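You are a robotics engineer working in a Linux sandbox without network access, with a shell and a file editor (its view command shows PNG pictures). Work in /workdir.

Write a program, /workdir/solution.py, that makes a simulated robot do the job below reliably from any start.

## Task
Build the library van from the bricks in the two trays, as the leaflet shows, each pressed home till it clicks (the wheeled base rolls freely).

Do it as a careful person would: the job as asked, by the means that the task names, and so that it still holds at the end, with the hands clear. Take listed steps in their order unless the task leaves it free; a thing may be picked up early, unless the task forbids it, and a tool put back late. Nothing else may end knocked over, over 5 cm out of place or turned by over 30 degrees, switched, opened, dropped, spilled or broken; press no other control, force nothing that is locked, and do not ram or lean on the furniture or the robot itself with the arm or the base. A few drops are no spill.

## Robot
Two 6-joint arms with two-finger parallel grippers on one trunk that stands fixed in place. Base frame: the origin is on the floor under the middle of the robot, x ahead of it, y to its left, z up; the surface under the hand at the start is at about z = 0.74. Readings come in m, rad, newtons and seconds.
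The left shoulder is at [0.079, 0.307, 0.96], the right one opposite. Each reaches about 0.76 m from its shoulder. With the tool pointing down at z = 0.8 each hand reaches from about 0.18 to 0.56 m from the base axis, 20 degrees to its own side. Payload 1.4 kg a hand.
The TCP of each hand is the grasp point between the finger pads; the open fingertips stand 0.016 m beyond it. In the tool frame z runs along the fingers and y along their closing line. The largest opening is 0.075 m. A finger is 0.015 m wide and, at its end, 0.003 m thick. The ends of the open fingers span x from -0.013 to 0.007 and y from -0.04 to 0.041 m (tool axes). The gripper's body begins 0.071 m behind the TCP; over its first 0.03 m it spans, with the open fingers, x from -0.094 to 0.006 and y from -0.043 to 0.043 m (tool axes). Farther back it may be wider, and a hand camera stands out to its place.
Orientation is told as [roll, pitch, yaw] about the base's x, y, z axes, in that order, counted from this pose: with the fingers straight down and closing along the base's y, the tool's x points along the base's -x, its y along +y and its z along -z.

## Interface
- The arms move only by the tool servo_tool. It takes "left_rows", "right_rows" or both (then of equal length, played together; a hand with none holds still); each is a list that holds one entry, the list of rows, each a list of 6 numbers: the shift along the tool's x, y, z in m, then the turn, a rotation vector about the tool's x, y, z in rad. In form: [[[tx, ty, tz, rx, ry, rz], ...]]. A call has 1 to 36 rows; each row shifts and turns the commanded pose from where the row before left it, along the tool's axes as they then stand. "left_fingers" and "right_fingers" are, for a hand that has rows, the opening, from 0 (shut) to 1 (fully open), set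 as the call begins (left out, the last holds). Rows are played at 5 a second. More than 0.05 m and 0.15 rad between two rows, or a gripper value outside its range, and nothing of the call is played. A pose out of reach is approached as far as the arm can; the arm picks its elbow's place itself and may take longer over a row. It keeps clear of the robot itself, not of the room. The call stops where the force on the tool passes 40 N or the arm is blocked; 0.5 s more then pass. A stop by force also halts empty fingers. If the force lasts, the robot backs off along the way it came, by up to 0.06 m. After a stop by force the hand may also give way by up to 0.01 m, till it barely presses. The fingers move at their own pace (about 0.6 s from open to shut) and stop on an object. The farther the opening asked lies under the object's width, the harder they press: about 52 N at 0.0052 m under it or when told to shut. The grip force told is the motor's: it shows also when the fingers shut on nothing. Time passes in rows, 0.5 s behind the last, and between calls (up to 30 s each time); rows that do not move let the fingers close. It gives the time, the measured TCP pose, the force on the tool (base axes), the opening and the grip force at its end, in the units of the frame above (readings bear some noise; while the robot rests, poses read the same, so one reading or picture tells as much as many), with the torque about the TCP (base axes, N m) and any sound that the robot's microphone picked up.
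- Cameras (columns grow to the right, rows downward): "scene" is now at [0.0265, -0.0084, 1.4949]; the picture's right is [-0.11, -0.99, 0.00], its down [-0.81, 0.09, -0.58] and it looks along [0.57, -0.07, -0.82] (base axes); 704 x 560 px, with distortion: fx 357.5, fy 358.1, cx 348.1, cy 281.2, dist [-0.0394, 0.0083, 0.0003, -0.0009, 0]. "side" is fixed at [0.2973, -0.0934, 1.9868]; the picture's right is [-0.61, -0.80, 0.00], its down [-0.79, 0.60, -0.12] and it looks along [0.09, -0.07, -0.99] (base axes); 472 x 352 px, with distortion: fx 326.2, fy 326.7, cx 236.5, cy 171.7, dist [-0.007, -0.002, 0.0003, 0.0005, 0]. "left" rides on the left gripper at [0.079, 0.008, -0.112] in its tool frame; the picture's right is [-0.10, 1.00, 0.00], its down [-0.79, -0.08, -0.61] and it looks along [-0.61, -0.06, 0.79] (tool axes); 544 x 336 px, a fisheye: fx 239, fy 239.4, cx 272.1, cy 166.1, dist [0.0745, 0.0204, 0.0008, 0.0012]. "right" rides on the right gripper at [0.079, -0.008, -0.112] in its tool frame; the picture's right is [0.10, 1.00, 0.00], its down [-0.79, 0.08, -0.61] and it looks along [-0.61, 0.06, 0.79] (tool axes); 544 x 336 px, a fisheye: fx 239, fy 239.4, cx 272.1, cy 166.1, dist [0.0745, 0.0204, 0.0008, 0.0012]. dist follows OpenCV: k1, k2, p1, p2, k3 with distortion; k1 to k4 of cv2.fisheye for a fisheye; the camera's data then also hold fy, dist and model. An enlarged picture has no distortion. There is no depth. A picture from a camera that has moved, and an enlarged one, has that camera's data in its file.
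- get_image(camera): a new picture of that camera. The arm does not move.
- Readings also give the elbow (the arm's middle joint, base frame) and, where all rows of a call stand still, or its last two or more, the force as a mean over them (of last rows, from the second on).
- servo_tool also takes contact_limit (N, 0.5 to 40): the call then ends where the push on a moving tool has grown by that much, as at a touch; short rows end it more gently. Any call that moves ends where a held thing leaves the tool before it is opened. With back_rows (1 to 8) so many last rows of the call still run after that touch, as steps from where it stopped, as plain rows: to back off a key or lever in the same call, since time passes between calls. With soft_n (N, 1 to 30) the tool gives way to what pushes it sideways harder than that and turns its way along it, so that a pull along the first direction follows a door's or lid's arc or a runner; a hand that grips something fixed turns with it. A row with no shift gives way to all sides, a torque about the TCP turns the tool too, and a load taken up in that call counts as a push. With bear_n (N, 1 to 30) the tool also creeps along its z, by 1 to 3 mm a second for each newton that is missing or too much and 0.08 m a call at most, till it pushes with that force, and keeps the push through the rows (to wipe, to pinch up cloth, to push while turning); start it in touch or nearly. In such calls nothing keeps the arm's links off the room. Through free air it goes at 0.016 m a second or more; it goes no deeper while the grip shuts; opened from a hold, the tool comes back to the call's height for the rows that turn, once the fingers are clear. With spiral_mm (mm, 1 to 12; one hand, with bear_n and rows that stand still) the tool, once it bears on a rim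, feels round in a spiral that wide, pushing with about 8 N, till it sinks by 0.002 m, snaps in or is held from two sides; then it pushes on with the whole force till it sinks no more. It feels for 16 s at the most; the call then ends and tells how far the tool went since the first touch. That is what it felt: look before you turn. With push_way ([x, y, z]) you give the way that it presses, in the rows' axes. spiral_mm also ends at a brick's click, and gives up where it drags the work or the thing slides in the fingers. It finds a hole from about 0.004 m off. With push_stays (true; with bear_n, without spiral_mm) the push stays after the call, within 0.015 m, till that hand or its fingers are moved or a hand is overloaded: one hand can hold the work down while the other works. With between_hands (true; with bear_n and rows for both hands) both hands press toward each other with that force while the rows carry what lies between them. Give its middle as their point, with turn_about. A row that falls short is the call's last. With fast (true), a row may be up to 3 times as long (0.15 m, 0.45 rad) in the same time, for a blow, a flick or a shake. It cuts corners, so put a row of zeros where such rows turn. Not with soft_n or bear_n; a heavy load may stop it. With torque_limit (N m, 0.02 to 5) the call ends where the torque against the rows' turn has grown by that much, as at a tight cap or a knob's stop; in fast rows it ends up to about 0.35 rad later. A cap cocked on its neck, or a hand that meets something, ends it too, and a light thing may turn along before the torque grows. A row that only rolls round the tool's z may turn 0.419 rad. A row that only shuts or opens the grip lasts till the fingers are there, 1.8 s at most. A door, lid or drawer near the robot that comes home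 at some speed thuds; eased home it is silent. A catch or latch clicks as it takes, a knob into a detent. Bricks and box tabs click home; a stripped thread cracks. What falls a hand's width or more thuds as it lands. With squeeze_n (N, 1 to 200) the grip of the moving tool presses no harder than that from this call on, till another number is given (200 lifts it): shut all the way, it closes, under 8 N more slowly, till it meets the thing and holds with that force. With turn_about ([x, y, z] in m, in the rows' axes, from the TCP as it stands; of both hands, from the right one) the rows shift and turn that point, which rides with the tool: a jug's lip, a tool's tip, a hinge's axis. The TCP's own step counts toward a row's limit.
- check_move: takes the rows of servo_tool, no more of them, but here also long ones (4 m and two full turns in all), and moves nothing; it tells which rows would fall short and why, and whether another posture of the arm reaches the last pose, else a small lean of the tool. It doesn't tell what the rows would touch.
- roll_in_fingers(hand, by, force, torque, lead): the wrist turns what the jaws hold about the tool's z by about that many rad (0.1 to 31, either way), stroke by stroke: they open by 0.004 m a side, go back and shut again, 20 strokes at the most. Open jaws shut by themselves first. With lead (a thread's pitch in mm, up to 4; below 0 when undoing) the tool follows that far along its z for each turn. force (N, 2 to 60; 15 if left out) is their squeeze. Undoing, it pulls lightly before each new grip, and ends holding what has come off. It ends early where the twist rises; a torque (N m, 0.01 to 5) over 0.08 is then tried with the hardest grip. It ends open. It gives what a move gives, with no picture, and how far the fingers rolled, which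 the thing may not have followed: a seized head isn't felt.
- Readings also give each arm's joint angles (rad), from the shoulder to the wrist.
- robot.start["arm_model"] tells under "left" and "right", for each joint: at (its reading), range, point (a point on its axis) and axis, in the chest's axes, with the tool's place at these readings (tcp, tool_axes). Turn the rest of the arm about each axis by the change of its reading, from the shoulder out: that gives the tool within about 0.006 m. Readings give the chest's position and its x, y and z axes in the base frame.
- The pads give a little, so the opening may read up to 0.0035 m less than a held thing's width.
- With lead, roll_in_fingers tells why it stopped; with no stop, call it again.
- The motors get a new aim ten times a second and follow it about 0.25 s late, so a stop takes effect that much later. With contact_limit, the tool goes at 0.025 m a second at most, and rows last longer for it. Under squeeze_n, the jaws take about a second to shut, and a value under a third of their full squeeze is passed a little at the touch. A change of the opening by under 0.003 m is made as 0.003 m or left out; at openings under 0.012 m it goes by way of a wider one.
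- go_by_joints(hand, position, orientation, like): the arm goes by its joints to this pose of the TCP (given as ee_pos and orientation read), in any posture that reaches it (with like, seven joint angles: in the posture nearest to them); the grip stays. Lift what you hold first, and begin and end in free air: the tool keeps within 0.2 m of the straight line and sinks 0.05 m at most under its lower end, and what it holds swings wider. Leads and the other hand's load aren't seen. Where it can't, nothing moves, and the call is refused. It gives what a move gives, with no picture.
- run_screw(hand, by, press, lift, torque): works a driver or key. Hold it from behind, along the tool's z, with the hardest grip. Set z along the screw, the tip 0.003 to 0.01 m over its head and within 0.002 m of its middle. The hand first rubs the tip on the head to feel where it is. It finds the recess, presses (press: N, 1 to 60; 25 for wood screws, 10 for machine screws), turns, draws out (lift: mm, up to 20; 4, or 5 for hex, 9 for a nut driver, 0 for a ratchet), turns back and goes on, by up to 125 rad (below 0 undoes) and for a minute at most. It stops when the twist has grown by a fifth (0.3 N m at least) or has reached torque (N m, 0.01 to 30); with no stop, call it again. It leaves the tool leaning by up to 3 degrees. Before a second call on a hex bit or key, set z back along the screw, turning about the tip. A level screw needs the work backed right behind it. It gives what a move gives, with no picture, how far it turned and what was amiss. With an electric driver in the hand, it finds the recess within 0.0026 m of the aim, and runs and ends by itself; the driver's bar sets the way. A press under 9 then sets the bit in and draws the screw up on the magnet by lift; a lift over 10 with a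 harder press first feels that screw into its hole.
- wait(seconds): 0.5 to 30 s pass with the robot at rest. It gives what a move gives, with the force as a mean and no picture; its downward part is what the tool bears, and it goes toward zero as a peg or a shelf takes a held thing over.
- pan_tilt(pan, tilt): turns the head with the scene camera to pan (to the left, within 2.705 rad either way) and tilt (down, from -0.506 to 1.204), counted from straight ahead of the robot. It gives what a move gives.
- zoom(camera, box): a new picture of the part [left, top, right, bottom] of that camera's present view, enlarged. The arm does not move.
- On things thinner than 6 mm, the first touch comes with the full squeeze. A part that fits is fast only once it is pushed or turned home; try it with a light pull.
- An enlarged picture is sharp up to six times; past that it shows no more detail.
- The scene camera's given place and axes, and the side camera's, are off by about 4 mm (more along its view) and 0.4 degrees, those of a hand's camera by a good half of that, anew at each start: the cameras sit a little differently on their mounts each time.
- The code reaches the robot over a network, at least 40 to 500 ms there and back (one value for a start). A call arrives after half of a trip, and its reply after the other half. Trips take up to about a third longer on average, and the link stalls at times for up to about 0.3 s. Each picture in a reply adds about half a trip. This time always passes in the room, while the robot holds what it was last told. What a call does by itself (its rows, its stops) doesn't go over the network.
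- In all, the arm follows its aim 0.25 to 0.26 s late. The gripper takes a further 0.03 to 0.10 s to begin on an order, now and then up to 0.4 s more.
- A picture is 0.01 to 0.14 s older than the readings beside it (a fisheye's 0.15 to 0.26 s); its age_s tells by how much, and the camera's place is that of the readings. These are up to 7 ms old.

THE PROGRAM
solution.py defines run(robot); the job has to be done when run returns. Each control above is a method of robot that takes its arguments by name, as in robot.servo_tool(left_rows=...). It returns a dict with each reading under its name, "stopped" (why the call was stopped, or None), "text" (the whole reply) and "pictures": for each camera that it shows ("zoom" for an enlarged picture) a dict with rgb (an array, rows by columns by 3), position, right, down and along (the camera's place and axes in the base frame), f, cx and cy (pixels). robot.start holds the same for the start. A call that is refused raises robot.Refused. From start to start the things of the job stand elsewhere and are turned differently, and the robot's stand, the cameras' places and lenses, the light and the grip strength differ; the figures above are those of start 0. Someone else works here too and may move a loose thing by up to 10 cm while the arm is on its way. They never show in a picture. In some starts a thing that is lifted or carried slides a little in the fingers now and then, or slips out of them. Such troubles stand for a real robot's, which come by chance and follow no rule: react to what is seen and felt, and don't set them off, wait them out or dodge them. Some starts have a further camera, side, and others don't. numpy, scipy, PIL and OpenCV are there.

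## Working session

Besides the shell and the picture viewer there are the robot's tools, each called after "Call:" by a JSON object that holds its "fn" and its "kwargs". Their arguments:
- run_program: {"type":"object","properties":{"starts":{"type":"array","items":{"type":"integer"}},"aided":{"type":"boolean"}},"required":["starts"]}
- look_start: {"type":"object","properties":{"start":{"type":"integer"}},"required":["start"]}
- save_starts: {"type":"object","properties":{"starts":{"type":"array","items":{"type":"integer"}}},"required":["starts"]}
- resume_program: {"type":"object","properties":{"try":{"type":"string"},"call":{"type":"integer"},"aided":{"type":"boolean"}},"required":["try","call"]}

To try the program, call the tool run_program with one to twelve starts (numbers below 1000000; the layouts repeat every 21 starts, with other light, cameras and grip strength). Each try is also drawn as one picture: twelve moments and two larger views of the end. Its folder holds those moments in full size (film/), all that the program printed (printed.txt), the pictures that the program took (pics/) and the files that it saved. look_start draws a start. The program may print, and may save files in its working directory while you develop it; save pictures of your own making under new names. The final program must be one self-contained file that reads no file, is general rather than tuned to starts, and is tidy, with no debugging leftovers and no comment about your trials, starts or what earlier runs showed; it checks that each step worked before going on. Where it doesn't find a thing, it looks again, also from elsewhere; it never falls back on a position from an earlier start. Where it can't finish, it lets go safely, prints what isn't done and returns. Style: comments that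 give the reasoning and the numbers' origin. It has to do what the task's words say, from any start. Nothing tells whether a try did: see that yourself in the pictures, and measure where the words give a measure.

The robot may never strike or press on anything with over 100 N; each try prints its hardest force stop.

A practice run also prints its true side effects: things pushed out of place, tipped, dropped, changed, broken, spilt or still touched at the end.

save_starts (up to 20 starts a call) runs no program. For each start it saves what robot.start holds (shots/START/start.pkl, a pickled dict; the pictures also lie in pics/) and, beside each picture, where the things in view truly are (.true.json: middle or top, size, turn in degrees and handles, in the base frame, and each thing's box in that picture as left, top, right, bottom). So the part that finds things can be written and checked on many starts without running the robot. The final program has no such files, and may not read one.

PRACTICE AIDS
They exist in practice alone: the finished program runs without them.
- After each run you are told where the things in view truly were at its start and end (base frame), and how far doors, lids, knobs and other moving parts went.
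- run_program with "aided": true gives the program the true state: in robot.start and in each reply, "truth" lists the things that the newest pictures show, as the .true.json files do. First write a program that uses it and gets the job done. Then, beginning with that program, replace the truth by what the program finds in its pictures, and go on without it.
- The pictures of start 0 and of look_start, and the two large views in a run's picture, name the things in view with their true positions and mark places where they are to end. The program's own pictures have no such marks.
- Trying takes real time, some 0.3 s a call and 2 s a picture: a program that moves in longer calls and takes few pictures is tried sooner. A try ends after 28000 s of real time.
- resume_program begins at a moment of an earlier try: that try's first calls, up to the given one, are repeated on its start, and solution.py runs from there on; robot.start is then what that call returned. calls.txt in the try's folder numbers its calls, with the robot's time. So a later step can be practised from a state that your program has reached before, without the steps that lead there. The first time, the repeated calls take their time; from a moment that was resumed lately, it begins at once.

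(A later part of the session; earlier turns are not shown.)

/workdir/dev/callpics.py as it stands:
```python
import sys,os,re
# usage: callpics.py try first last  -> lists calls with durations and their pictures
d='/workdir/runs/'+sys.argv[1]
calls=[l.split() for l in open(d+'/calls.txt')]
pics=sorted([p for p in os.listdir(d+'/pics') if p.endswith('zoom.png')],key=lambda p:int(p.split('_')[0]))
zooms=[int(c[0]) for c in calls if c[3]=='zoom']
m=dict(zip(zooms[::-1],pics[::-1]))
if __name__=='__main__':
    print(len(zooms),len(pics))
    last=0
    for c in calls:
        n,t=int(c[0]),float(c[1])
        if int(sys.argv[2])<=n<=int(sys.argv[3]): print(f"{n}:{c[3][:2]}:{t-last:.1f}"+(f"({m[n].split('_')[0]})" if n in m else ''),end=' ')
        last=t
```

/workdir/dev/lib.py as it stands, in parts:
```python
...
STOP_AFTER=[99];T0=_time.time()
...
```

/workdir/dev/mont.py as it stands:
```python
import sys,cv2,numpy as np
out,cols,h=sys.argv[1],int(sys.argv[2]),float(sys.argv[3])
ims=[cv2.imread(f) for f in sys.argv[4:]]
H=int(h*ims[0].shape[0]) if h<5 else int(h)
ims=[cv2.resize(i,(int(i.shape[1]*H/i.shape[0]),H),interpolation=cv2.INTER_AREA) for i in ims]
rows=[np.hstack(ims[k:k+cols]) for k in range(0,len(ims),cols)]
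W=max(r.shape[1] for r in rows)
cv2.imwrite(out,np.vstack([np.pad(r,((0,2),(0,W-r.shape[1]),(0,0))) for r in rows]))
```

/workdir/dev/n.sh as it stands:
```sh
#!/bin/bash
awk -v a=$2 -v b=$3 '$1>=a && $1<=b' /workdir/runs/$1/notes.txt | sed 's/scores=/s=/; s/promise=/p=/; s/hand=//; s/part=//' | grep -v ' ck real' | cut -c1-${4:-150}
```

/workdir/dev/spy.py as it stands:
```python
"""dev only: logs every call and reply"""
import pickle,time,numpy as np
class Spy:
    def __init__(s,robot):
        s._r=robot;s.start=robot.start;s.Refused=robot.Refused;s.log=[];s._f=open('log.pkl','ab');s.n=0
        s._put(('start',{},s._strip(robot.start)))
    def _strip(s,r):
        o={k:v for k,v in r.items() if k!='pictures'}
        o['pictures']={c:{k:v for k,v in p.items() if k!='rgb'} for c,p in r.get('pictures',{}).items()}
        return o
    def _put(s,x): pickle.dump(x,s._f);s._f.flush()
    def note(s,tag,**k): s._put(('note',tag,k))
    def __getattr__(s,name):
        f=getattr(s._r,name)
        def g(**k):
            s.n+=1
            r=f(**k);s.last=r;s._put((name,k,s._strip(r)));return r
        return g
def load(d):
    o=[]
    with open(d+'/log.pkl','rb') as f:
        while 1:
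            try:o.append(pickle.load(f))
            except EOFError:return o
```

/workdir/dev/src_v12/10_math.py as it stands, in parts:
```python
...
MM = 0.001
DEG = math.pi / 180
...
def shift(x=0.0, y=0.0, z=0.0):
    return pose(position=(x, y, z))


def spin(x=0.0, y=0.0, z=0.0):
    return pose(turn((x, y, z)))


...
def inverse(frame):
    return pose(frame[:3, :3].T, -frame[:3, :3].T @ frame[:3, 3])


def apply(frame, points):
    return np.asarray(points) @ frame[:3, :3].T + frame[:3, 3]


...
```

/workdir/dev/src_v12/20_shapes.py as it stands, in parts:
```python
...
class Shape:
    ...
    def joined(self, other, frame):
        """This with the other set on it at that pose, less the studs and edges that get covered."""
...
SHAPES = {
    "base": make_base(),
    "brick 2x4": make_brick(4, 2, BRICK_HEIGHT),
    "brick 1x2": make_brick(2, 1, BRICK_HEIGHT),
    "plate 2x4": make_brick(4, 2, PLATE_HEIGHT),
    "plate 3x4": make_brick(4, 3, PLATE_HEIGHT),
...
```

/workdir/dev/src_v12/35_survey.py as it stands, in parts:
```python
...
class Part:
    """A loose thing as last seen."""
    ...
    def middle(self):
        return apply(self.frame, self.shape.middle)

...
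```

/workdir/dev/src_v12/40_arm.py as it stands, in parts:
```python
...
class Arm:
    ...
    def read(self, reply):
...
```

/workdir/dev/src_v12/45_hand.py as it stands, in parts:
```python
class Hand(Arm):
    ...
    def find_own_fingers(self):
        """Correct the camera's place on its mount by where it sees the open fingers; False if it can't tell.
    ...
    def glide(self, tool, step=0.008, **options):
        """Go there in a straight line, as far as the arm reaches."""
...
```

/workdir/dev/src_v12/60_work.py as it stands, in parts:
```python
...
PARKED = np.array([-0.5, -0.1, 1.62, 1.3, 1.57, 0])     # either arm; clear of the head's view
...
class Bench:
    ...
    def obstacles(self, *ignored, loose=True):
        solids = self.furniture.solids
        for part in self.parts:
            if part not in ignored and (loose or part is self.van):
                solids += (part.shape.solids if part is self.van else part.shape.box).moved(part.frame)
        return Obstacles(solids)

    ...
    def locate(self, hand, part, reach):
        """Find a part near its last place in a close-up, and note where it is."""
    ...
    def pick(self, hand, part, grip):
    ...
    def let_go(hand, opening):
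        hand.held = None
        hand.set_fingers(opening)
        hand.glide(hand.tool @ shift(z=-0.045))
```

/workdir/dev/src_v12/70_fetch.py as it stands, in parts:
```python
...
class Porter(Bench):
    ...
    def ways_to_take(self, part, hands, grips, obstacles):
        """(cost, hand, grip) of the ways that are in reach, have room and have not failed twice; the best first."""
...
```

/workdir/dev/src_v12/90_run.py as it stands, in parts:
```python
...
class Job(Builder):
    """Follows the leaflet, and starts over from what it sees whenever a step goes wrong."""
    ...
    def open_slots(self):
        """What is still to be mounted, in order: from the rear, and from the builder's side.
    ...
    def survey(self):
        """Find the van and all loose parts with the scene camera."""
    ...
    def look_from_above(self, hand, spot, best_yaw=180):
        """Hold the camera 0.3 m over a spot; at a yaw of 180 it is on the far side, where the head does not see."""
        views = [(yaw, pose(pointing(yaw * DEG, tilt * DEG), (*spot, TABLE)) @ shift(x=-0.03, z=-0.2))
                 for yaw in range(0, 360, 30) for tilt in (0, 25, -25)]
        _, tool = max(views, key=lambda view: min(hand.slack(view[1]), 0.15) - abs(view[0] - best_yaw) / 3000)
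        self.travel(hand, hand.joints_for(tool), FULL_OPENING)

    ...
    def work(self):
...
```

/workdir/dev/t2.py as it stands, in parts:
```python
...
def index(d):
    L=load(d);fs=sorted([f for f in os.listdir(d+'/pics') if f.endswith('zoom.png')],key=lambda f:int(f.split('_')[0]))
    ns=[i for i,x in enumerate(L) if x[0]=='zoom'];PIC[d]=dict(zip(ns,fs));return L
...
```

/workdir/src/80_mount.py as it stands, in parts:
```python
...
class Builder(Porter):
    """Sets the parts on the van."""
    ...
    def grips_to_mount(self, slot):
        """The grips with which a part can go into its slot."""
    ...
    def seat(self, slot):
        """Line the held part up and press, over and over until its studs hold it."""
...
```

```bash
cd /workdir && grep -n "^class Part" -A22 src/*.py | head -50; grep -n "def prepare_site" -A25 src/70_fetch.py; grep -n "def van_stands_well" -A14 src/70_fetch.py
cat > dev/x11.py <<'EOF'
# dev only: from a moment of a final-file try, pulls on the newest parts; then, as a control, on a part that is down without a click
from lib import *
import pickle,traceback
CASES={243:(1201.5,6,2),237:(1587.0,7,3),232:(1974.5,None,2),239:(2604.7,17,3)}   # time, parts mounted, parts to pull
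def shape_of(slots):
    s=SHAPES['base']
    for o in slots: s=s.joined(SHAPES[o.kind],o.frame)
    return s
def go(robot,control):
    now=robot.wait(seconds=0.5)
    start=min(CASES,key=lambda s:abs(CASES[s][0]-now['time'])); _,n,pulls=CASES[start]
    robot.start=pickle.load(open(f'/workdir/shots/{start}/start.pkl','rb')); job=Job(robot)
    for h in job.hands: h.read(now); h.aim=h.motors
    job.builder=hand=max(job.hands,key=lambda h:np.abs(h.joints-PARKED).max())
    hand.glide(shift(z=0.07)@hand.tool)
    job.mounted=job.open_slots()[:n or 10]
    job.van=Part('black','base',shape=shape_of(job.mounted)); job.survey(); job.site=job.van.frame
    if n is None:
        for s in job.open_slots():
            job.mounted.append(s)
            if s.v==-1.5: break
        job.van.shape=shape_of(job.mounted); pulls=len(job.mounted)-9
    hand.find_own_fingers()
    for yaw in (60,300,180): job.look_from_above(hand,job.van.middle[:2],yaw); job.locate(hand,job.van,0.025)
    def show(t,colour):
        r=robot.get_image(camera=hand.name)
        print(' ',t,job.sounds,[(x['name'][:24],x['centre'][2],x['tilt']) for x in r['truth'] if np.linalg.norm(np.array(x['centre'][:2])-job.van.middle[:2])<0.07 and (x['name'].startswith(colour) or x['name'].startswith('teal') or 'wheel' in x['name'])],flush=True)
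    for slot in job.mounted[::-1][:pulls]:
        print(start,'pull on',slot)
        for attempt in range(3):
            job.locate(hand,job.van,8*MM)
            others=[s for s in job.mounted if s is not slot]
            job.van.shape=shape_of(others); part=Part(slot.colour,slot.kind,job.van.frame@slot.frame); job.parts.append(part); ok=False
            try:
                grips=job.grips_to_mount(slot)
                _,_,grip=min(itertools.islice(job.ways_to_take(part,[hand],grips,job.obstacles(part)),4),key=lambda w:w[0])
                job.pick(hand,part,grip)
            except Exception as t: print('  ',repr(t))
            if hand.held:
                ok=True; hand.read(robot.wait(seconds=3)); show('lifted',slot.colour)
                hand.glide(shift(z=-MM)@hand.taken_at,step=0.004,free=False)
            job.let_go(hand,hand.opening+8*MM)
            if part in job.parts: job.parts.remove(part)
            job.van.shape=shape_of(job.mounted); job.van.seen_as=None
            if ok: break
    if not control: return
    job.locate(hand,job.van,0.015); job.checked=len(job.mounted); job.sounds.clear(); seat=Builder.seat
    def test_seat(self,slot):
        seat(self,slot); hand.read(robot.wait(seconds=0.5)); print('seated',slot,self.sounds)
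        if not self.sounds:
            show('control, before',slot.colour); at=hand.tool; hand.glide(shift(z=0.03)@at); hand.read(robot.wait(seconds=3)); show('control, lifted',slot.colour)
            raise KeyboardInterrupt
    Builder.seat=test_seat; STOP_AFTER[0]=len(job.mounted)+6
    try: job.work()
    except (Enough,KeyboardInterrupt): pass
EOF
cat > solution.py <<'EOF'
import os;os.environ["OMP_NUM_THREADS"]=os.environ["OPENBLAS_NUM_THREADS"]="1"
import sys; sys.path.insert(0,'/workdir/dev')
from lib import *
from spy import Spy
import x11
def run(robot):
    cv2.setNumThreads(1)
    robot=Spy(robot);SPY[0]=robot
    x11.go(robot,True)
EOF
python -c "import solution"
```

```text
src/35_survey.py:211:class Part:
src/35_survey.py-212-    """A loose thing as last seen."""
src/35_survey.py-213-
src/35_survey.py-214-    def __init__(self, colour, kind, frame=np.eye(4), shape=None):
src/35_survey.py-215-        self.colour, self.kind, self.frame, self.shape = colour, kind, frame, shape or SHAPES[kind]
src/35_survey.py-216-        self.evidence = 0.0     # how clearly the picture in which it was found showed it
src/35_survey.py-217-        self.seen_as = None     # what ties a hand's sightings of it together
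src/35_survey.py-218-
src/35_survey.py-219-    def __str__(self):
src/35_survey.py-220-        return f"{self.colour} {self.kind}"
src/35_survey.py-221-
src/35_survey.py-222-    @property
src/35_survey.py-223-    def middle(self):
src/35_survey.py-224-        return apply(self.frame, self.shape.middle)
src/35_survey.py-225-
src/35_survey.py-226-    @property
src/35_survey.py-227-    def solids(self):
src/35_survey.py-228-        return self.shape.solids.moved(self.frame)
src/35_survey.py-229-
src/35_survey.py-230-    @property
src/35_survey.py-231-    def rest(self):
src/35_survey.py-232-        return self.shape.rest_at(self.frame)
src/35_survey.py-233-
318:    def prepare_site(self):
319-        """One move toward having the van alone on its site; False if it is there already."""
320-        for part in sorted(self.parts, key=lambda part: np.linalg.norm(part.middle - self.site[:3, 3])):
321-            if part is not self.van and self.on_site(apply(part.frame, part.shape.corners), -8 * MM).any():
322-                self.clear_away(part, self.site[None, :3, 3])
323-                return True
324-        if self.van_stands_well():
325-            return False
326-        self.bring(self.van, lambda _: (np.array([self.site, self.site @ spin(z=math.pi)]), np.zeros(2)))
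327-        return True
310:    def van_stands_well(self):
311-        """Once it is built on, the van is only carried back if it has gone far or to the table's edge,
312-        and if it still fits in the gripper."""
313-        miss, leeway = inverse(self.site) @ self.van.frame, 2.5 if self.mounted else 1
314-        wheels = apply(self.van.frame, [(x, y * WHEEL_FACES[1], 0) for x in (-AXLE, AXLE) for y in (-1, 1)])
315-        return (np.abs([miss[0, 3] / 0.025, miss[1, 3] / 0.015, miss[1, 0] / math.sin(9 * DEG)]).max() < leeway
316-                and wheels[:, 0].min() > self.furniture.front + 3 * MM or self.van.shape.high[2] > 0.102)
317-
318-    def prepare_site(self):
319-        """One move toward having the van alone on its site; False if it is there already."""
320-        for part in sorted(self.parts, key=lambda part: np.linalg.norm(part.middle - self.site[:3, 3])):
321-            if part is not self.van and self.on_site(apply(part.frame, part.shape.corners), -8 * MM).any():
322-                self.clear_away(part, self.site[None, :3, 3])
323-                return True
324-        if self.van_stands_well():
```

Call:
{"fn": "resume_program", "kwargs": {"try": "066_start243", "call": 535, "aided": true}}

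```text
start 243: the program crashed; ended at 1207 s after 2 calls; force stops 0; side effects: none; picture: runs/068_start243/film.png
truly, at the start (base frame, m): black wheeled base middle [0.615, -0.06, 0.758], turned -74.0 degrees; teal two-by-four brick middle [0.47, -0.367, 0.758], turned -84.0 degrees; teal two-by-four brick middle [0.413, -0.126, 0.752], turned -147.0 degrees; teal two-by-four brick middle [0.334, 0.051, 0.752], turned -50.0 degrees; teal two-by-four sloped brick middle [0.37, -0.043, 0.752], turned -32.0 degrees; red one-by-two brick middle [0.456, 0.003, 0.752], turned -114.0 degrees; yellow one-by-two brick middle [0.421, 0.109, 0.758], turned 98.0 degrees; blue one-by-two brick middle [0.656, 0.096, 0.758], turned 176.0 degrees; green one-by-two brick middle [0.338, -0.338, 0.752], turned -48.0 degrees; purple one-by-two brick middle [0.628, -0.404, 0.758], turned -70.0 degrees; orange one-by-two brick middle [0.441, 0.412, 0.752], turned -121.0 degrees; white one-by-two window frame middle [0.336, -0.463, 0.761], turned 103.0 degrees; white one-by-two window frame middle [0.448, -0.464, 0.767], turned 150.0 degrees; white one-by-four window frame middle [0.475, -0.185, 0.761], turned -89.0 degrees; white one-by-four window frame middle [0.596, -0.305, 0.767], turned -119.0 degrees; teal two-by-four building plate middle [0.627, 0.223, 0.751], turned -94.0 degrees
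truly, at the end (base frame, m): black wheeled base middle [0.418, -0.149, 0.758], turned -63.0 degrees; teal two-by-four brick middle [0.447, -0.17, 0.784], turned -63.0 degrees; teal two-by-four brick middle [0.418, -0.185, 0.784], turned -63.0 degrees; teal two-by-four brick middle [0.41, -0.135, 0.784], turned 27.0 degrees; teal two-by-four sloped brick middle [0.396, -0.106, 0.784], turned 117.0 degrees; red one-by-two brick middle [0.436, -0.185, 0.803], turned 28.0 degrees; yellow one-by-two brick middle [0.429, -0.17, 0.803], turned 27.0 degrees; blue one-by-two brick middle [0.656, 0.096, 0.758], turned 176.0 degrees; green one-by-two brick middle [0.338, -0.338, 0.752], turned -48.0 degrees; purple one-by-two brick middle [0.628, -0.404, 0.758], turned -70.0 degrees; orange one-by-two brick middle [0.441, 0.412, 0.752], turned -121.0 degrees; white one-by-two window frame middle [0.336, -0.463, 0.761], turned 103.0 degrees; white one-by-two window frame middle [0.448, -0.465, 0.767], turned 150.0 degrees; white one-by-four window frame middle [0.508, -0.107, 0.761], turned 106.0 degrees; white one-by-four window frame middle [0.596, -0.305, 0.767], turned -119.0 degrees; teal two-by-four building plate middle [0.627, 0.223, 0.751], turned -94.0 degrees
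Traceback (most recent call last):
  File "solution.py", line 9, in run
    x11.go(robot,True)
    ~~~~~~^^^^^^^^^^^^
  File "/workdir/dev/x11.py", line 16, in go
    job.mounted=job.open_slots()[:n or 10]
                ~~~~~~~~~~~~~~^^
  File "/workdir/src/90_run.py", line 20, in open_slots
    side = 0 if self.builder is None else apply(inverse(self.van.frame), self.builder.link.points[0])[1]
                                                        ^^^^^^^^^^^^^^
AttributeError: 'NoneType' object has no attribute 'frame'
```

```bash
cd /workdir && python - <<'EOF'
s=open('dev/x11.py').read()
s=s.replace("    job.mounted=job.open_slots()[:n or 10]\n","")
s=s.replace("    job.builder=hand=max","    job.mounted=job.open_slots()[:n or 10]\n    job.builder=hand=max")
open('dev/x11.py','w').write(s)
EOF
```

```text
(no output)
```

Call:
{"fn": "resume_program", "kwargs": {"try": "066_start243", "call": 535, "aided": true}}

```text
start 243: the program crashed; ended at 1342 s after 60 calls; force stops 0; side effects: none; picture: runs/069_start243/film.png
truly, at the start (base frame, m): black wheeled base middle [0.615, -0.06, 0.758], turned -74.0 degrees; teal two-by-four brick middle [0.47, -0.367, 0.758], turned -84.0 degrees; teal two-by-four brick middle [0.413, -0.126, 0.752], turned -147.0 degrees; teal two-by-four brick middle [0.334, 0.051, 0.752], turned -50.0 degrees; teal two-by-four sloped brick middle [0.37, -0.043, 0.752], turned -32.0 degrees; red one-by-two brick middle [0.456, 0.003, 0.752], turned -114.0 degrees; yellow one-by-two brick middle [0.421, 0.109, 0.758], turned 98.0 degrees; blue one-by-two brick middle [0.656, 0.096, 0.758], turned 176.0 degrees; green one-by-two brick middle [0.338, -0.338, 0.752], turned -48.0 degrees; purple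 one-by-two brick middle [0.628, -0.404, 0.758], turned -70.0 degrees; orange one-by-two brick middle [0.441, 0.412, 0.752], turned -121.0 degrees; white one-by-two window frame middle [0.336, -0.463, 0.761], turned 103.0 degrees; white one-by-two window frame middle [0.448, -0.464, 0.767], turned 150.0 degrees; white one-by-four window frame middle [0.475, -0.185, 0.761], turned -89.0 degrees; white one-by-four window frame middle [0.596, -0.305, 0.767], turned -119.0 degrees; teal two-by-four building plate middle [0.627, 0.223, 0.751], turned -94.0 degrees
truly, at the end (base frame, m): black wheeled base middle [0.379, -0.058, 0.758], turned -69.0 degrees; teal two-by-four brick middle [0.406, -0.082, 0.784], turned -69.0 degrees; teal two-by-four brick middle [0.376, -0.093, 0.784], turned -69.0 degrees; teal two-by-four brick middle [0.374, -0.043, 0.784], turned 21.0 degrees; teal two-by-four sloped brick middle [0.362, -0.013, 0.784], turned 111.0 degrees; red one-by-two brick middle [0.441, -0.186, 0.752], turned 34.0 degrees; yellow one-by-two brick middle [0.388, -0.08, 0.803], turned 20.0 degrees; blue one-by-two brick middle [0.656, 0.096, 0.758], turned 176.0 degrees; green one-by-two brick middle [0.338, -0.338, 0.752], turned -48.0 degrees; purple one-by-two brick middle [0.628, -0.404, 0.758], turned -70.0 degrees; orange one-by-two brick middle [0.441, 0.412, 0.752], turned -121.0 degrees; white one-by-two window frame middle [0.336, -0.463, 0.761], turned 103.0 degrees; white one-by-two window frame middle [0.448, -0.465, 0.767], turned 150.0 degrees; white one-by-four window frame middle [0.508, -0.107, 0.761], turned 106.0 degrees; white one-by-four window frame middle [0.596, -0.305, 0.767], turned -119.0 degrees; teal two-by-four building plate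 middle [0.627, 0.223, 0.751], turned -94.0 degrees
243 pull on yellow brick 1x2 at (-1.5, 0)
  lifted [] [('black wheeled base', 0.783, 1), ('teal two-by-four brick', 0.809, 1), ('teal two-by-four brick', 0.809, 1), ('teal two-by-four brick', 0.809, 1), ('teal two-by-four sloped ', 0.809, 1), ('yellow one-by-two brick', 0.828, 1)]
243 pull on red brick 1x2 at (-2.5, 0)
  lifted ['pop'] [('red one-by-two brick', 0.833, 0)]
Traceback (most recent call last):
  File "solution.py", line 9, in run
    x11.go(robot,True)
    ~~~~~~^^^^^^^^^^^^
  File "/workdir/dev/x11.py", line 47, in go
    job.locate(hand,job.van,0.015); job.checked=len(job.mounted); job.sounds.clear(); seat=Builder.seat
    ~~~~~~~~~~^^^^^^^^^^^^^^^^^^^^
  File "/workdir/src/60_work.py", line 112, in locate
    self.locate(hand, part, WIDEST_LOOK)
    ~~~~~~~~~~~^^^^^^^^^^^^^^^^^^^^^^^^^
  File "/workdir/src/60_work.py", line 117, in locate
    raise Trouble(f"the {part} is not where it was")
lib.Trouble: the black base is not where it was
```

```bash
cd /workdir && bash dev/n.sh 069_start243 30 60 170 | grep -v travel; sed -i 's/243:(1201.5,6,2)/243:(1201.5,6,0)/' dev/x11.py
```

```text
31 locate right yellow brick 1x2 score=0.64 miss=[-0.1 -0.6 0.1 -0.0 -0.0 0.1]
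31   above miss=[-0.3 0.7 -24.3 -0.1 -0.2 -0.0] room=5.27
32   at grip miss=[-0.0 0.2 0.4 -0.1 -0.2 -0.0] force=[-1.6 -0.1 -0.7]
33   shut miss=[-0.0 0.1 0.4 -0.1 -0.2 -0.0] force=[-3.6 -1.6 0.1] opening=0.0307
35 hold score=0.587 miss=[0.1 0.1 -0.8 0.2 -0.3 0.2] opening=0.0307 hold=[1.9 0.0 25.8 127.2 -127.2 -0.2]
41 locate right black base score=0.602 miss=[-2.0 1.2 -1.5 0.4 0.2 0.0]
41 PICK right red brick 1x2 cost=0.317 reach=0.396
43 locate right red brick 1x2 score=0.655 miss=[-1.1 -1.4 0.9 0.3 0.3 0.1]
45 locate right red brick 1x2 score=0.562 miss=[0.1 1.0 0.4 -0.1 0.1 -0.1]
45   above miss=[1.8 0.1 -28.4 -0.1 -0.3 -0.2] room=5.99
47 locate right red brick 1x2 score=0.582 miss=[0.7 -0.3 -0.5 -0.1 -0.1 0.1]
47   above miss=[-2.0 1.2 -26.8 -0.2 -0.2 0.0] room=5.99
49 locate right red brick 1x2 score=0.578 miss=[-0.8 0.2 0.1 0.0 0.1 -0.0]
49   above miss=[-0.5 1.0 -28.8 -0.1 -0.1 0.1] room=5.99
50   at grip miss=[-0.5 0.8 -0.4 -0.3 -0.2 0.1] force=[-0.2 0.3 0]
51   shut miss=[-0.5 0.7 -0.4 -0.3 -0.2 0.1] force=[-1.6 -1.2 -0.3] opening=0.0305
52 HEARD what=pop
53 hold score=0.561 miss=[-0.0 0.9 0.1 0.8 -0.2 0.3] opening=0.0305 hold=[2.3 0.0 26.6 127.2 -127.2 -0.2]
59 locate right black base score=0.0646 miss=[3.3 1.2 -0.8 -0.8 0.4 -5.7]
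60 locate right black base score=0.107 miss=[4.6 2.7 -0.3 -0.4 -0.3 -7.2]
```

Call:
{"fn": "resume_program", "kwargs": {"try": "066_start243", "call": 535, "aided": true}}

```text
start 243: the program ran to its end; ended at 1434 s after 102 calls; force stops 0; side effects: van is still touched; picture: runs/070_start243/film.png
truly, at the start (base frame, m): black wheeled base middle [0.615, -0.06, 0.758], turned -74.0 degrees; teal two-by-four brick middle [0.47, -0.367, 0.758], turned -84.0 degrees; teal two-by-four brick middle [0.413, -0.126, 0.752], turned -147.0 degrees; teal two-by-four brick middle [0.334, 0.051, 0.752], turned -50.0 degrees; teal two-by-four sloped brick middle [0.37, -0.043, 0.752], turned -32.0 degrees; red one-by-two brick middle [0.456, 0.003, 0.752], turned -114.0 degrees; yellow one-by-two brick middle [0.421, 0.109, 0.758], turned 98.0 degrees; blue one-by-two brick middle [0.656, 0.096, 0.758], turned 176.0 degrees; green one-by-two brick middle [0.338, -0.338, 0.752], turned -48.0 degrees; purple one-by-two brick middle [0.628, -0.404, 0.758], turned -70.0 degrees; orange one-by-two brick middle [0.441, 0.412, 0.752], turned -121.0 degrees; white one-by-two window frame middle [0.336, -0.463, 0.761], turned 103.0 degrees; white one-by-two window frame middle [0.448, -0.464, 0.767], turned 150.0 degrees; white one-by-four window frame middle [0.475, -0.185, 0.761], turned -89.0 degrees; white one-by-four window frame middle [0.596, -0.305, 0.767], turned -119.0 degrees; teal two-by-four building plate middle [0.627, 0.223, 0.751], turned -94.0 degrees
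truly, at the end (base frame, m): black wheeled base middle [0.415, -0.151, 0.785], turned -63.0 degrees; teal two-by-four brick middle [0.444, -0.172, 0.81], turned -63.0 degrees; teal two-by-four brick middle [0.416, -0.186, 0.81], turned -63.0 degrees; teal two-by-four brick middle [0.408, -0.136, 0.81], turned 27.0 degrees; teal two-by-four sloped brick middle [0.393, -0.108, 0.81], turned 117.0 degrees; red one-by-two brick middle [0.434, -0.186, 0.83], turned 28.0 degrees; yellow one-by-two brick middle [0.426, -0.172, 0.83], turned 27.0 degrees; blue one-by-two brick middle [0.419, -0.158, 0.83], turned 28.0 degrees; green one-by-two brick middle [0.338, -0.338, 0.752], turned -48.0 degrees; purple one-by-two brick middle [0.628, -0.404, 0.758], turned -70.0 degrees; orange one-by-two brick middle [0.441, 0.412, 0.752], turned -121.0 degrees; white one-by-two window frame middle [0.336, -0.463, 0.761], turned 103.0 degrees; white one-by-two window frame middle [0.448, -0.465, 0.767], turned 150.0 degrees; white one-by-four window frame middle [0.508, -0.107, 0.761], turned 106.0 degrees; white one-by-four window frame middle [0.596, -0.305, 0.767], turned -119.0 degrees; teal two-by-four building plate middle [0.627, 0.223, 0.751], turned -94.0 degrees
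seated blue brick 1x2 at (-0.5, 0) []
  control, before [] [('black wheeled base', 0.758, 0), ('teal two-by-four brick', 0.784, 0), ('teal two-by-four brick', 0.784, 0), ('teal two-by-four brick', 0.784, 0), ('teal two-by-four sloped ', 0.784, 0), ('blue one-by-two brick', 0.803, 1)]
  control, lifted [] [('black wheeled base', 0.785, 1), ('teal two-by-four brick', 0.81, 1), ('teal two-by-four brick', 0.81, 0), ('teal two-by-four brick', 0.81, 0), ('teal two-by-four sloped ', 0.81, 1), ('blue one-by-two brick', 0.83, 0)]
```

```bash
cd /workdir && cp /tmp/solution_v12.py solution.py && cat > dev/z1.py <<'EOF'
import glob,re,collections
C=collections.Counter(); odd=[]
for f in sorted(glob.glob('/workdir/runs/0*/notes.txt')):
    r=f.split('/')[-2]
    if r[:3] in('061','062','063','064','069','070'): continue
    cur=None
    for l in open(f):
        w=l.split()
        if len(w)<2: continue
        if w[1]=='MOUNT': cur=[l.split('slot=')[1].strip(),[]]
        elif cur is None: continue
        elif w[1]=='HEARD': cur[1].append(f"{l.split('what=')[1].strip()}@{w[0]}")
        elif w[1] in('SEATED','FINISH','MISSED','STUCK','TROUBLE'): cur[1].append(w[1][:2])
        elif w[1]=='LATCHED':
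            left=int(l.split('left=')[1].split()[0]); C[' '.join(re.sub('@\d+','',x) for x in cur[1] if x!='MI'),left]+=1
            if left: odd.append((r,cur[0],left,' '.join(cur[1])))
            cur=None
print(sum(C.values()))
for k,v in C.most_common(40): print(v,k[0][:120],k[1])
for o in odd: print(*[str(x)[:200] for x in o])
EOF
python dev/z1.py 2>/dev/null
```

```text
1139
622 click SE 0
461 SE FI click 0
6 click SE pop FI click 0
6 SE click 0
4 click pop SE FI click 0
2 click SE pop, click 0
2 SE FI FI click 0
2 ST SE FI click 0
2 pop SE FI click FI click 0
2 click pop SE FI FI FI click 0
2 SE pop FI click FI FI FI FI FI FI FI FI FI FI FI FI FI FI 1
2 SE FI click, pop click 0
2 SE FI click pop FI FI click 0
2 SE FI click pop, click 0
2 SE FI click pop FI FI FI click 0
1 SE FI click FI FI FI click 0
1 SE FI FI TR FI FI FI FI FI 1
1 pop, click SE FI FI FI click 0
1 SE pop FI click FI FI click 0
1 click SE click -1
1 click SE pop, pop, pop FI click click FI FI FI FI click 0
1 SE FI click FI FI click 0
1 click SE pop FI FI FI FI pop FI TR FI click FI FI FI FI FI FI FI FI FI FI FI FI FI FI FI FI FI FI 1
1 SE click, pop FI click 0
1 pop SE FI click FI FI FI FI FI FI FI FI FI FI FI FI FI FI FI FI FI FI FI FI FI 1
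1 SE pop FI click FI FI FI FI FI FI FI FI FI FI FI FI FI FI FI FI FI FI FI FI 1
1 SE pop FI click, pop, click FI FI FI FI FI FI FI FI FI FI FI FI FI FI FI FI 1
1 SE FI pop, click click 0
1 SE FI click, pop FI click 0
1 click, pop click SE 0
1 SE FI pop click FI FI FI click 0
1 SE FI pop, click FI FI FI FI FI FI FI FI FI FI FI 1
1 pop SE FI click FI FI FI FI FI FI FI FI FI FI FI FI FI FI 1
1 pop SE FI click FI FI FI click 0
1 SE FI click pop FI FI FI FI click 0
029_start29 teal brick 2x4 at (-2, 1) 1 SE FI FI TR FI FI FI FI FI
031_start71 yellow brick 1x2 at (-1.5, 0) -1 click@455 SE click@460
031_start75 red brick 1x2 at (-2.5, 0) 1 click@289 SE pop@294 FI FI FI FI pop@343 FI TR FI click@384 FI FI FI FI FI FI FI FI FI FI FI FI FI FI FI FI FI FI
032_start101 yellow brick 1x2 at (-1.5, 0) 1 pop@371 SE FI click@383 FI FI FI FI FI FI FI FI FI FI FI FI FI FI FI FI FI FI FI FI FI
032_start101 white window 1x4 at (-3.5, 0) 1 SE pop@1067 FI click@1077 FI FI FI FI FI FI FI FI FI FI FI FI FI FI FI FI FI FI FI FI
032_start102 teal plate 2x4 at (-2, -1) 1 SE pop@1004 FI click, pop, click@1013 FI FI FI FI FI FI FI FI FI FI FI FI FI FI FI FI
035_start129 white window 1x4 at (-3.5, 0) 1 SE pop@917 FI click@928 FI FI FI FI FI FI FI FI FI FI FI FI FI FI
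043_start128 teal plate 2x4 at (-2, -1) 1 SE FI pop, click@1096 FI FI FI FI FI FI FI FI FI FI FI
043_start134 white window 1x4 at (-3.5, 0) 1 SE pop@1060 FI click@1068 FI FI FI FI FI FI FI FI FI FI FI FI FI FI
043_start140 blue brick 1x2 at (-0.5, 0) 1 pop@644 SE FI click@657 FI FI FI FI FI FI FI FI FI FI FI FI FI FI
```

```bash
cd /workdir && python - <<'EOF'
s=open('dev/x11.py').read()
s=s.replace("    for slot in job.mounted[::-1][:pulls]:\n","""    def pry(slot):
        # tip the held part about its rear lower edge, so that the van's rear wheels bear on the table
        at=hand.tool; back=apply(slot.frame,SHAPES[slot.kind].corners)[:,0].min()
        hinge=job.van.frame@shift(back,0,slot.frame[2,3])
        for a in (3,6,9,12,16,20):
            hand.glide(hinge@spin(y=-a*DEG)@inverse(hinge)@at,step=0.002,free=False); show(f'pried {a} {hand.force}',slot.colour)
            if job.sounds: break
    for slot in job.mounted[::-1][:pulls]:
""")
s=s.replace("at=hand.tool; hand.glide(shift(z=0.03)@at); hand.read(robot.wait(seconds=3)); show('control, lifted',slot.colour)","pry(slot); hand.glide(shift(z=0.03)@hand.tool); show('control, lifted',slot.colour)")
open('dev/x11.py','w').write(s)
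EOF
cp runs/070_start243/solution.py solution.py
```

```text
(no output)
```

Call:
{"fn": "resume_program", "kwargs": {"try": "066_start243", "call": 535, "aided": true}}

```text
start 243: the program ran to its end; ended at 1635 s after 200 calls; force stops 0; side effects: van is still touched; picture: runs/071_start243/film.png
truly, at the start (base frame, m): black wheeled base middle [0.615, -0.06, 0.758], turned -74.0 degrees; teal two-by-four brick middle [0.47, -0.367, 0.758], turned -84.0 degrees; teal two-by-four brick middle [0.413, -0.126, 0.752], turned -147.0 degrees; teal two-by-four brick middle [0.334, 0.051, 0.752], turned -50.0 degrees; teal two-by-four sloped brick middle [0.37, -0.043, 0.752], turned -32.0 degrees; red one-by-two brick middle [0.456, 0.003, 0.752], turned -114.0 degrees; yellow one-by-two brick middle [0.421, 0.109, 0.758], turned 98.0 degrees; blue one-by-two brick middle [0.656, 0.096, 0.758], turned 176.0 degrees; green one-by-two brick middle [0.338, -0.338, 0.752], turned -48.0 degrees; purple one-by-two brick middle [0.628, -0.404, 0.758], turned -70.0 degrees; orange one-by-two brick middle [0.441, 0.412, 0.752], turned -121.0 degrees; white one-by-two window frame middle [0.336, -0.463, 0.761], turned 103.0 degrees; white one-by-two window frame middle [0.448, -0.464, 0.767], turned 150.0 degrees; white one-by-four window frame middle [0.475, -0.185, 0.761], turned -89.0 degrees; white one-by-four window frame middle [0.596, -0.305, 0.767], turned -119.0 degrees; teal two-by-four building plate middle [0.627, 0.223, 0.751], turned -94.0 degrees
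truly, at the end (base frame, m): black wheeled base middle [0.416, -0.151, 0.781], turned -63.0 degrees; teal two-by-four brick middle [0.445, -0.172, 0.806], turned -63.0 degrees; teal two-by-four brick middle [0.417, -0.187, 0.807], turned -63.0 degrees; teal two-by-four brick middle [0.409, -0.137, 0.807], turned 27.0 degrees; teal two-by-four sloped brick middle [0.395, -0.108, 0.807], turned 117.0 degrees; red one-by-two brick middle [0.435, -0.187, 0.826], turned 27.0 degrees; yellow one-by-two brick middle [0.428, -0.173, 0.826], turned 27.0 degrees; blue one-by-two brick middle [0.42, -0.158, 0.826], turned 27.0 degrees; green one-by-two brick middle [0.435, -0.187, 0.845], turned 27.0 degrees; purple one-by-two brick middle [0.428, -0.173, 0.846], turned 27.0 degrees; orange one-by-two brick middle [0.441, 0.412, 0.752], turned -121.0 degrees; white one-by-two window frame middle [0.336, -0.463, 0.761], turned 103.0 degrees; white one-by-two window frame middle [0.448, -0.465, 0.767], turned 151.0 degrees; white one-by-four window frame middle [0.508, -0.107, 0.761], turned 106.0 degrees; white one-by-four window frame middle [0.596, -0.305, 0.767], turned -119.0 degrees; teal two-by-four building plate middle [0.627, 0.223, 0.751], turned -94.0 degrees
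seated blue brick 1x2 at (-0.5, 0) ['click']
seated green brick 1x2 at (-2.5, 0) ['click']
seated purple brick 1x2 at (-1.5, 0) []
  control, before [] [('black wheeled base', 0.758, 0), ('teal two-by-four brick', 0.784, 0), ('teal two-by-four brick', 0.784, 0), ('teal two-by-four brick', 0.784, 0), ('teal two-by-four sloped ', 0.784, 0), ('purple one-by-two brick', 0.822, 1)]
  pried 3 [-0.3  1.  -1.5] ['click', 'pop'] [('black wheeled base', 0.759, 0), ('teal two-by-four brick', 0.784, 0), ('teal two-by-four brick', 0.784, 0), ('teal two-by-four brick', 0.784, 0), ('teal two-by-four sloped ', 0.785, 0), ('purple one-by-two brick', 0.823, 2)]
  control, lifted ['click', 'pop'] [('black wheeled base', 0.781, 1), ('teal two-by-four brick', 0.806, 1), ('teal two-by-four brick', 0.807, 1), ('teal two-by-four brick', 0.807, 1), ('teal two-by-four sloped ', 0.807, 1), ('purple one-by-two brick', 0.846, 3)]
```

```bash
cd /workdir && python - <<'EOF'
s=open('dev/x11.py').read()
s=s.replace("[:,0].min()","[:,0].max()").replace("spin(y=-a*DEG)","spin(y=a*DEG)").replace("            if job.sounds: break\n","").replace("(3,6,9,12,16,20)","(2,4,7,10,15,22)")
s=s.replace("""ok=True; hand.read(robot.wait(seconds=3)); show('lifted',slot.colour)
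                hand.glide(shift(z=-MM)@hand.taken_at,step=0.004,free=False)
""","""ok=True; show('gripped',slot.colour)
                try: pry(slot)
                except Trouble as t: print('  ',t)
                hand.glide(shift(z=0.03)@hand.tool,step=0.003); show('lifted',slot.colour); job.sounds.clear()
                hand.glide(shift(*job.van.frame[:3,1]*0.1*np.sign(job.van.frame[0,1]))@hand.tool)
""")
s=s.replace("job.pick(hand,part,grip)","pick(job,hand,part,grip)").replace("job.van.shape=shape_of(job.mounted); job.van.seen_as=None","job.mounted=others if ok else job.mounted; job.van.shape=shape_of(job.mounted); job.van.seen_as=None")
s=s.replace("            job.locate(hand,job.van,8*MM)\n","            if slot is not first: job.survey(); job.look_from_above(hand,job.van.middle[:2])\n            job.locate(hand,job.van,0.02)\n").replace("    for slot in job.mounted[::-1]","    first=job.mounted[-1]\n    for slot in job.mounted[::-1]")
s=s.replace(" or x['name'].startswith('teal')","").replace("243:(1201.5,6,0)","243:(1201.5,6,1)")
s=s.replace("def go(robot","""import textwrap
_s=open('/workdir/src/60_work.py').read(); _s=textwrap.dedent(_s[_s.index('    def pick('):_s.index('        up = shift(z=0.03)')]); exec(_s)
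def go(robot""")
open('dev/x11.py','w').write(s)
EOF
sed -i 's/x11.go(robot,True)/x11.go(robot,False)/' solution.py; python -c "import solution"; python dev/callpics.py 066_start239 1270 1335; echo; python dev/callpics.py 066_start237 470 530
```

```text
613 613
1270:zo:0.1(1340) 1271:se:4.3 1272:zo:0.2(1342) 1273:se:3.8 1274:zo:0.1(1344) 1275:se:3.5 1276:zo:0.2(1346) 1277:se:3.4 1278:se:2.0 1279:se:1.9 1280:se:2.1 1281:se:1.7 1282:se:2.2 1283:zo:0.2(1353) 1284:se:3.3 1285:zo:0.1(1355) 1286:se:3.6 1287:se:1.7 1288:se:2.7 1289:zo:0.1(1359) 1290:se:4.0 1291:zo:0.2(1361) 1292:zo:1.0(1362) 1293:se:3.2 1294:se:2.8 1295:se:6.1 1296:pa:1.2 1297:zo:0.2(1367) 1298:zo:0.3(1368) 1299:zo:0.2(1369) 1300:zo:0.3(1370) 1301:zo:0.2(1371) 1302:zo:0.3(1372) 1303:zo:0.2(1373) 1304:zo:0.3(1374) 1305:se:7.9 1306:zo:0.2(1376) 1307:se:3.7 1308:zo:0.1(1379) 1309:se:3.7 1310:zo:0.2(1381) 1311:se:3.1 1312:se:2.2 1313:se:3.1 1314:se:3.1 1315:se:3.1 1316:se:1.5 1317:se:1.4 1318:se:2.1 1319:se:2.3 1320:zo:0.1(1391) 1321:se:3.7 1322:zo:0.2(1393) 1323:se:3.0 1324:se:2.3 1325:se:3.1 1326:se:3.1 1327:se:3.1 1328:se:1.4 1329:se:1.5 1330:se:2.1 1331:se:2.3 1332:zo:0.2(1403) 1333:se:3.5 1334:zo:0.2(1405) 1335:se:3.5 
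618 618
470:se:2.3 471:zo:0.3(520) 472:se:4.6 473:zo:0.2(522) 474:zo:0.4(523) 475:se:3.7 476:zo:0.3(525) 477:se:3.0 478:zo:0.3(527) 479:se:2.9 480:zo:0.3(529) 481:se:3.2 482:zo:0.3(531) 483:se:3.1 484:zo:0.3(533) 485:se:3.0 486:zo:0.3(536) 487:se:2.7 488:se:3.2 489:zo:0.2(539) 490:se:1.9 491:se:1.5 492:zo:0.3(542) 493:se:2.1 494:se:2.8 495:zo:0.2(545) 496:se:2.3 497:zo:0.3(547) 498:se:3.5 499:zo:0.3(549) 500:se:2.7 501:se:2.4 502:se:3.2 503:se:1.6 504:se:1.5 505:se:2.2 506:se:9.0 507:zo:0.3(557) 508:se:3.0 509:zo:0.3(559) 510:se:3.0 511:zo:0.3(562) 512:se:2.8 513:se:1.0 514:se:1.6 515:se:2.7 516:se:6.5 517:pa:1.3 518:zo:0.2(569) 519:zo:0.4(570) 520:zo:0.4(571) 521:zo:0.3(572) 522:zo:0.5(573) 523:zo:0.5(574) 524:zo:0.4(575) 525:zo:0.4(576) 526:se:16.4 527:zo:0.3(578) 528:se:2.9 529:zo:0.4(580) 530:se:2.9 
```

Call:
{"fn": "resume_program", "kwargs": {"try": "066_start243", "call": 535, "aided": true}}

```text
start 243: the program ran to its end; ended at 1314 s after 49 calls; force stops 0; side effects: none; picture: runs/072_start243/film.png
truly, at the start (base frame, m): black wheeled base middle [0.615, -0.06, 0.758], turned -74.0 degrees; teal two-by-four brick middle [0.47, -0.367, 0.758], turned -84.0 degrees; teal two-by-four brick middle [0.413, -0.126, 0.752], turned -147.0 degrees; teal two-by-four brick middle [0.334, 0.051, 0.752], turned -50.0 degrees; teal two-by-four sloped brick middle [0.37, -0.043, 0.752], turned -32.0 degrees; red one-by-two brick middle [0.456, 0.003, 0.752], turned -114.0 degrees; yellow one-by-two brick middle [0.421, 0.109, 0.758], turned 98.0 degrees; blue one-by-two brick middle [0.656, 0.096, 0.758], turned 176.0 degrees; green one-by-two brick middle [0.338, -0.338, 0.752], turned -48.0 degrees; purple one-by-two brick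 middle [0.628, -0.404, 0.758], turned -70.0 degrees; orange one-by-two brick middle [0.441, 0.412, 0.752], turned -121.0 degrees; white one-by-two window frame middle [0.336, -0.463, 0.761], turned 103.0 degrees; white one-by-two window frame middle [0.448, -0.464, 0.767], turned 150.0 degrees; white one-by-four window frame middle [0.475, -0.185, 0.761], turned -89.0 degrees; white one-by-four window frame middle [0.596, -0.305, 0.767], turned -119.0 degrees; teal two-by-four building plate middle [0.627, 0.223, 0.751], turned -94.0 degrees
truly, at the end (base frame, m): black wheeled base middle [0.417, -0.145, 0.758], turned -62.0 degrees; teal two-by-four brick middle [0.446, -0.166, 0.784], turned -62.0 degrees; teal two-by-four brick middle [0.418, -0.181, 0.784], turned -62.0 degrees; teal two-by-four brick middle [0.409, -0.131, 0.784], turned 28.0 degrees; teal two-by-four sloped brick middle [0.394, -0.103, 0.784], turned 118.0 degrees; red one-by-two brick middle [0.615, -0.241, 0.754], turned -31.0 degrees; yellow one-by-two brick middle [0.573, -0.106, 0.748], turned -117.0 degrees; blue one-by-two brick middle [0.656, 0.096, 0.758], turned 176.0 degrees; green one-by-two brick middle [0.338, -0.338, 0.752], turned -48.0 degrees; purple one-by-two brick middle [0.628, -0.404, 0.758], turned -70.0 degrees; orange one-by-two brick middle [0.441, 0.412, 0.752], turned -121.0 degrees; white one-by-two window frame middle [0.336, -0.463, 0.761], turned 103.0 degrees; white one-by-two window frame middle [0.448, -0.465, 0.767], turned 150.0 degrees; white one-by-four window frame middle [0.508, -0.107, 0.761], turned 106.0 degrees; white one-by-four window frame middle [0.6, -0.308, 0.767], turned -127.0 degrees; teal two-by-four building plate middle [0.627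, 0.223, 0.751], turned -94.0 degrees
243 pull on yellow brick 1x2 at (-1.5, 0)
  gripped [] [('black wheeled base', 0.758, 0), ('yellow one-by-two brick', 0.803, 0)]
  pried 2 [ 2.8 -0.1  0.4] [] [('black wheeled base', 0.759, 1), ('yellow one-by-two brick', 0.804, 1)]
  pried 4 [0.3 0.1 1.1] ['pop'] [('black wheeled base', 0.76, 2), ('yellow one-by-two brick', 0.806, 3)]
  pried 7 [1.5 0.2 1.8] ['pop', 'pop', 'pop', 'pop'] [('black wheeled base', 0.761, 3), ('yellow one-by-two brick', 0.807, 5)]
  pried 10 [2.5 1.  1.4] ['pop', 'pop', 'pop', 'pop'] [('black wheeled base', 0.761, 3), ('yellow one-by-two brick', 0.807, 8)]
  pried 15 [ 1.6  0.1 -0.6] ['pop', 'pop', 'pop', 'pop'] [('black wheeled base', 0.758, 0), ('yellow one-by-two brick', 0.805, 14)]
  pried 22 [-0.4 -1.  -0.9] ['pop', 'pop', 'pop', 'pop'] [('black wheeled base', 0.758, 0), ('yellow one-by-two brick', 0.805, 17)]
  lifted ['pop', 'pop', 'pop', 'pop'] [('black wheeled base', 0.758, 0), ('yellow one-by-two brick', 0.833, 17)]
```

```bash
cd /workdir && cp solution.py /tmp/stub_x11.py && cp /tmp/solution_v12.py solution.py; python dev/callpics.py 066_start239 1215 1272; echo; python - <<'EOF'
import re
c=[l.split() for l in open('/workdir/runs/066_start237/calls.txt')]
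print([x[0] for x in c if x[3]=='pan_tilt'])
EOF
python - <<'EOF'
import sys,subprocess
sys.argv=['','066_start239']; sys.path.insert(0,'/workdir/dev')
import callpics as c
ns=[n for n in sorted(c.m) if 1244<=n<=1310 and not (1262<=n<=1270 or 1297<=n<=1304)]
print(ns)
subprocess.run(['python','/workdir/dev/mont.py','/tmp/m.png','5','380']+[c.d+'/pics/'+c.m[n] for n in ns])
EOF
```

```text
613 613
1215:se:1.7 1216:se:2.2 1217:zo:0.2(1286) 1218:se:8.3 1219:zo:0.2(1288) 1220:zo:0.4(1289) 1221:se:4.1 1222:zo:0.2(1291) 1223:se:3.1 1224:zo:0.2(1293) 1225:se:3.2 1226:zo:0.1(1295) 1227:se:2.6 1228:zo:0.1(1297) 1229:se:3.2 1230:zo:0.1(1299) 1231:se:3.2 1232:zo:0.2(1301) 1233:se:3.1 1234:zo:0.1(1303) 1235:se:3.1 1236:zo:0.3(1305) 1237:se:3.1 1238:zo:0.2(1307) 1239:se:3.1 1240:zo:0.2(1310) 1241:se:3.0 1242:zo:0.2(1312) 1243:se:3.1 1244:zo:0.2(1314) 1245:se:3.1 1246:zo:0.2(1316) 1247:se:2.7 1248:se:3.0 1249:zo:0.2(1319) 1250:se:3.6 1251:zo:0.6(1321) 1252:se:1.9 1253:se:1.5 1254:zo:0.2(1324) 1255:se:2.1 1256:se:2.9 1257:zo:0.2(1327) 1258:zo:1.0(1328) 1259:se:7.9 1260:pa:1.2 1261:zo:0.2(1331) 1262:zo:0.3(1332) 1263:zo:0.2(1333) 1264:zo:0.3(1334) 1265:zo:0.2(1335) 1266:zo:0.4(1336) 1267:zo:0.2(1337) 1268:zo:0.3(1338) 1269:se:12.1 1270:zo:0.1(1340) 1271:se:4.3 1272:zo:0.2(1342) 
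['3', '517', '1254', '1362']
[1244, 1246, 1249, 1251, 1254, 1257, 1258, 1261, 1272, 1274, 1276, 1283, 1285, 1289, 1291, 1292, 1306, 1308, 1310]
```

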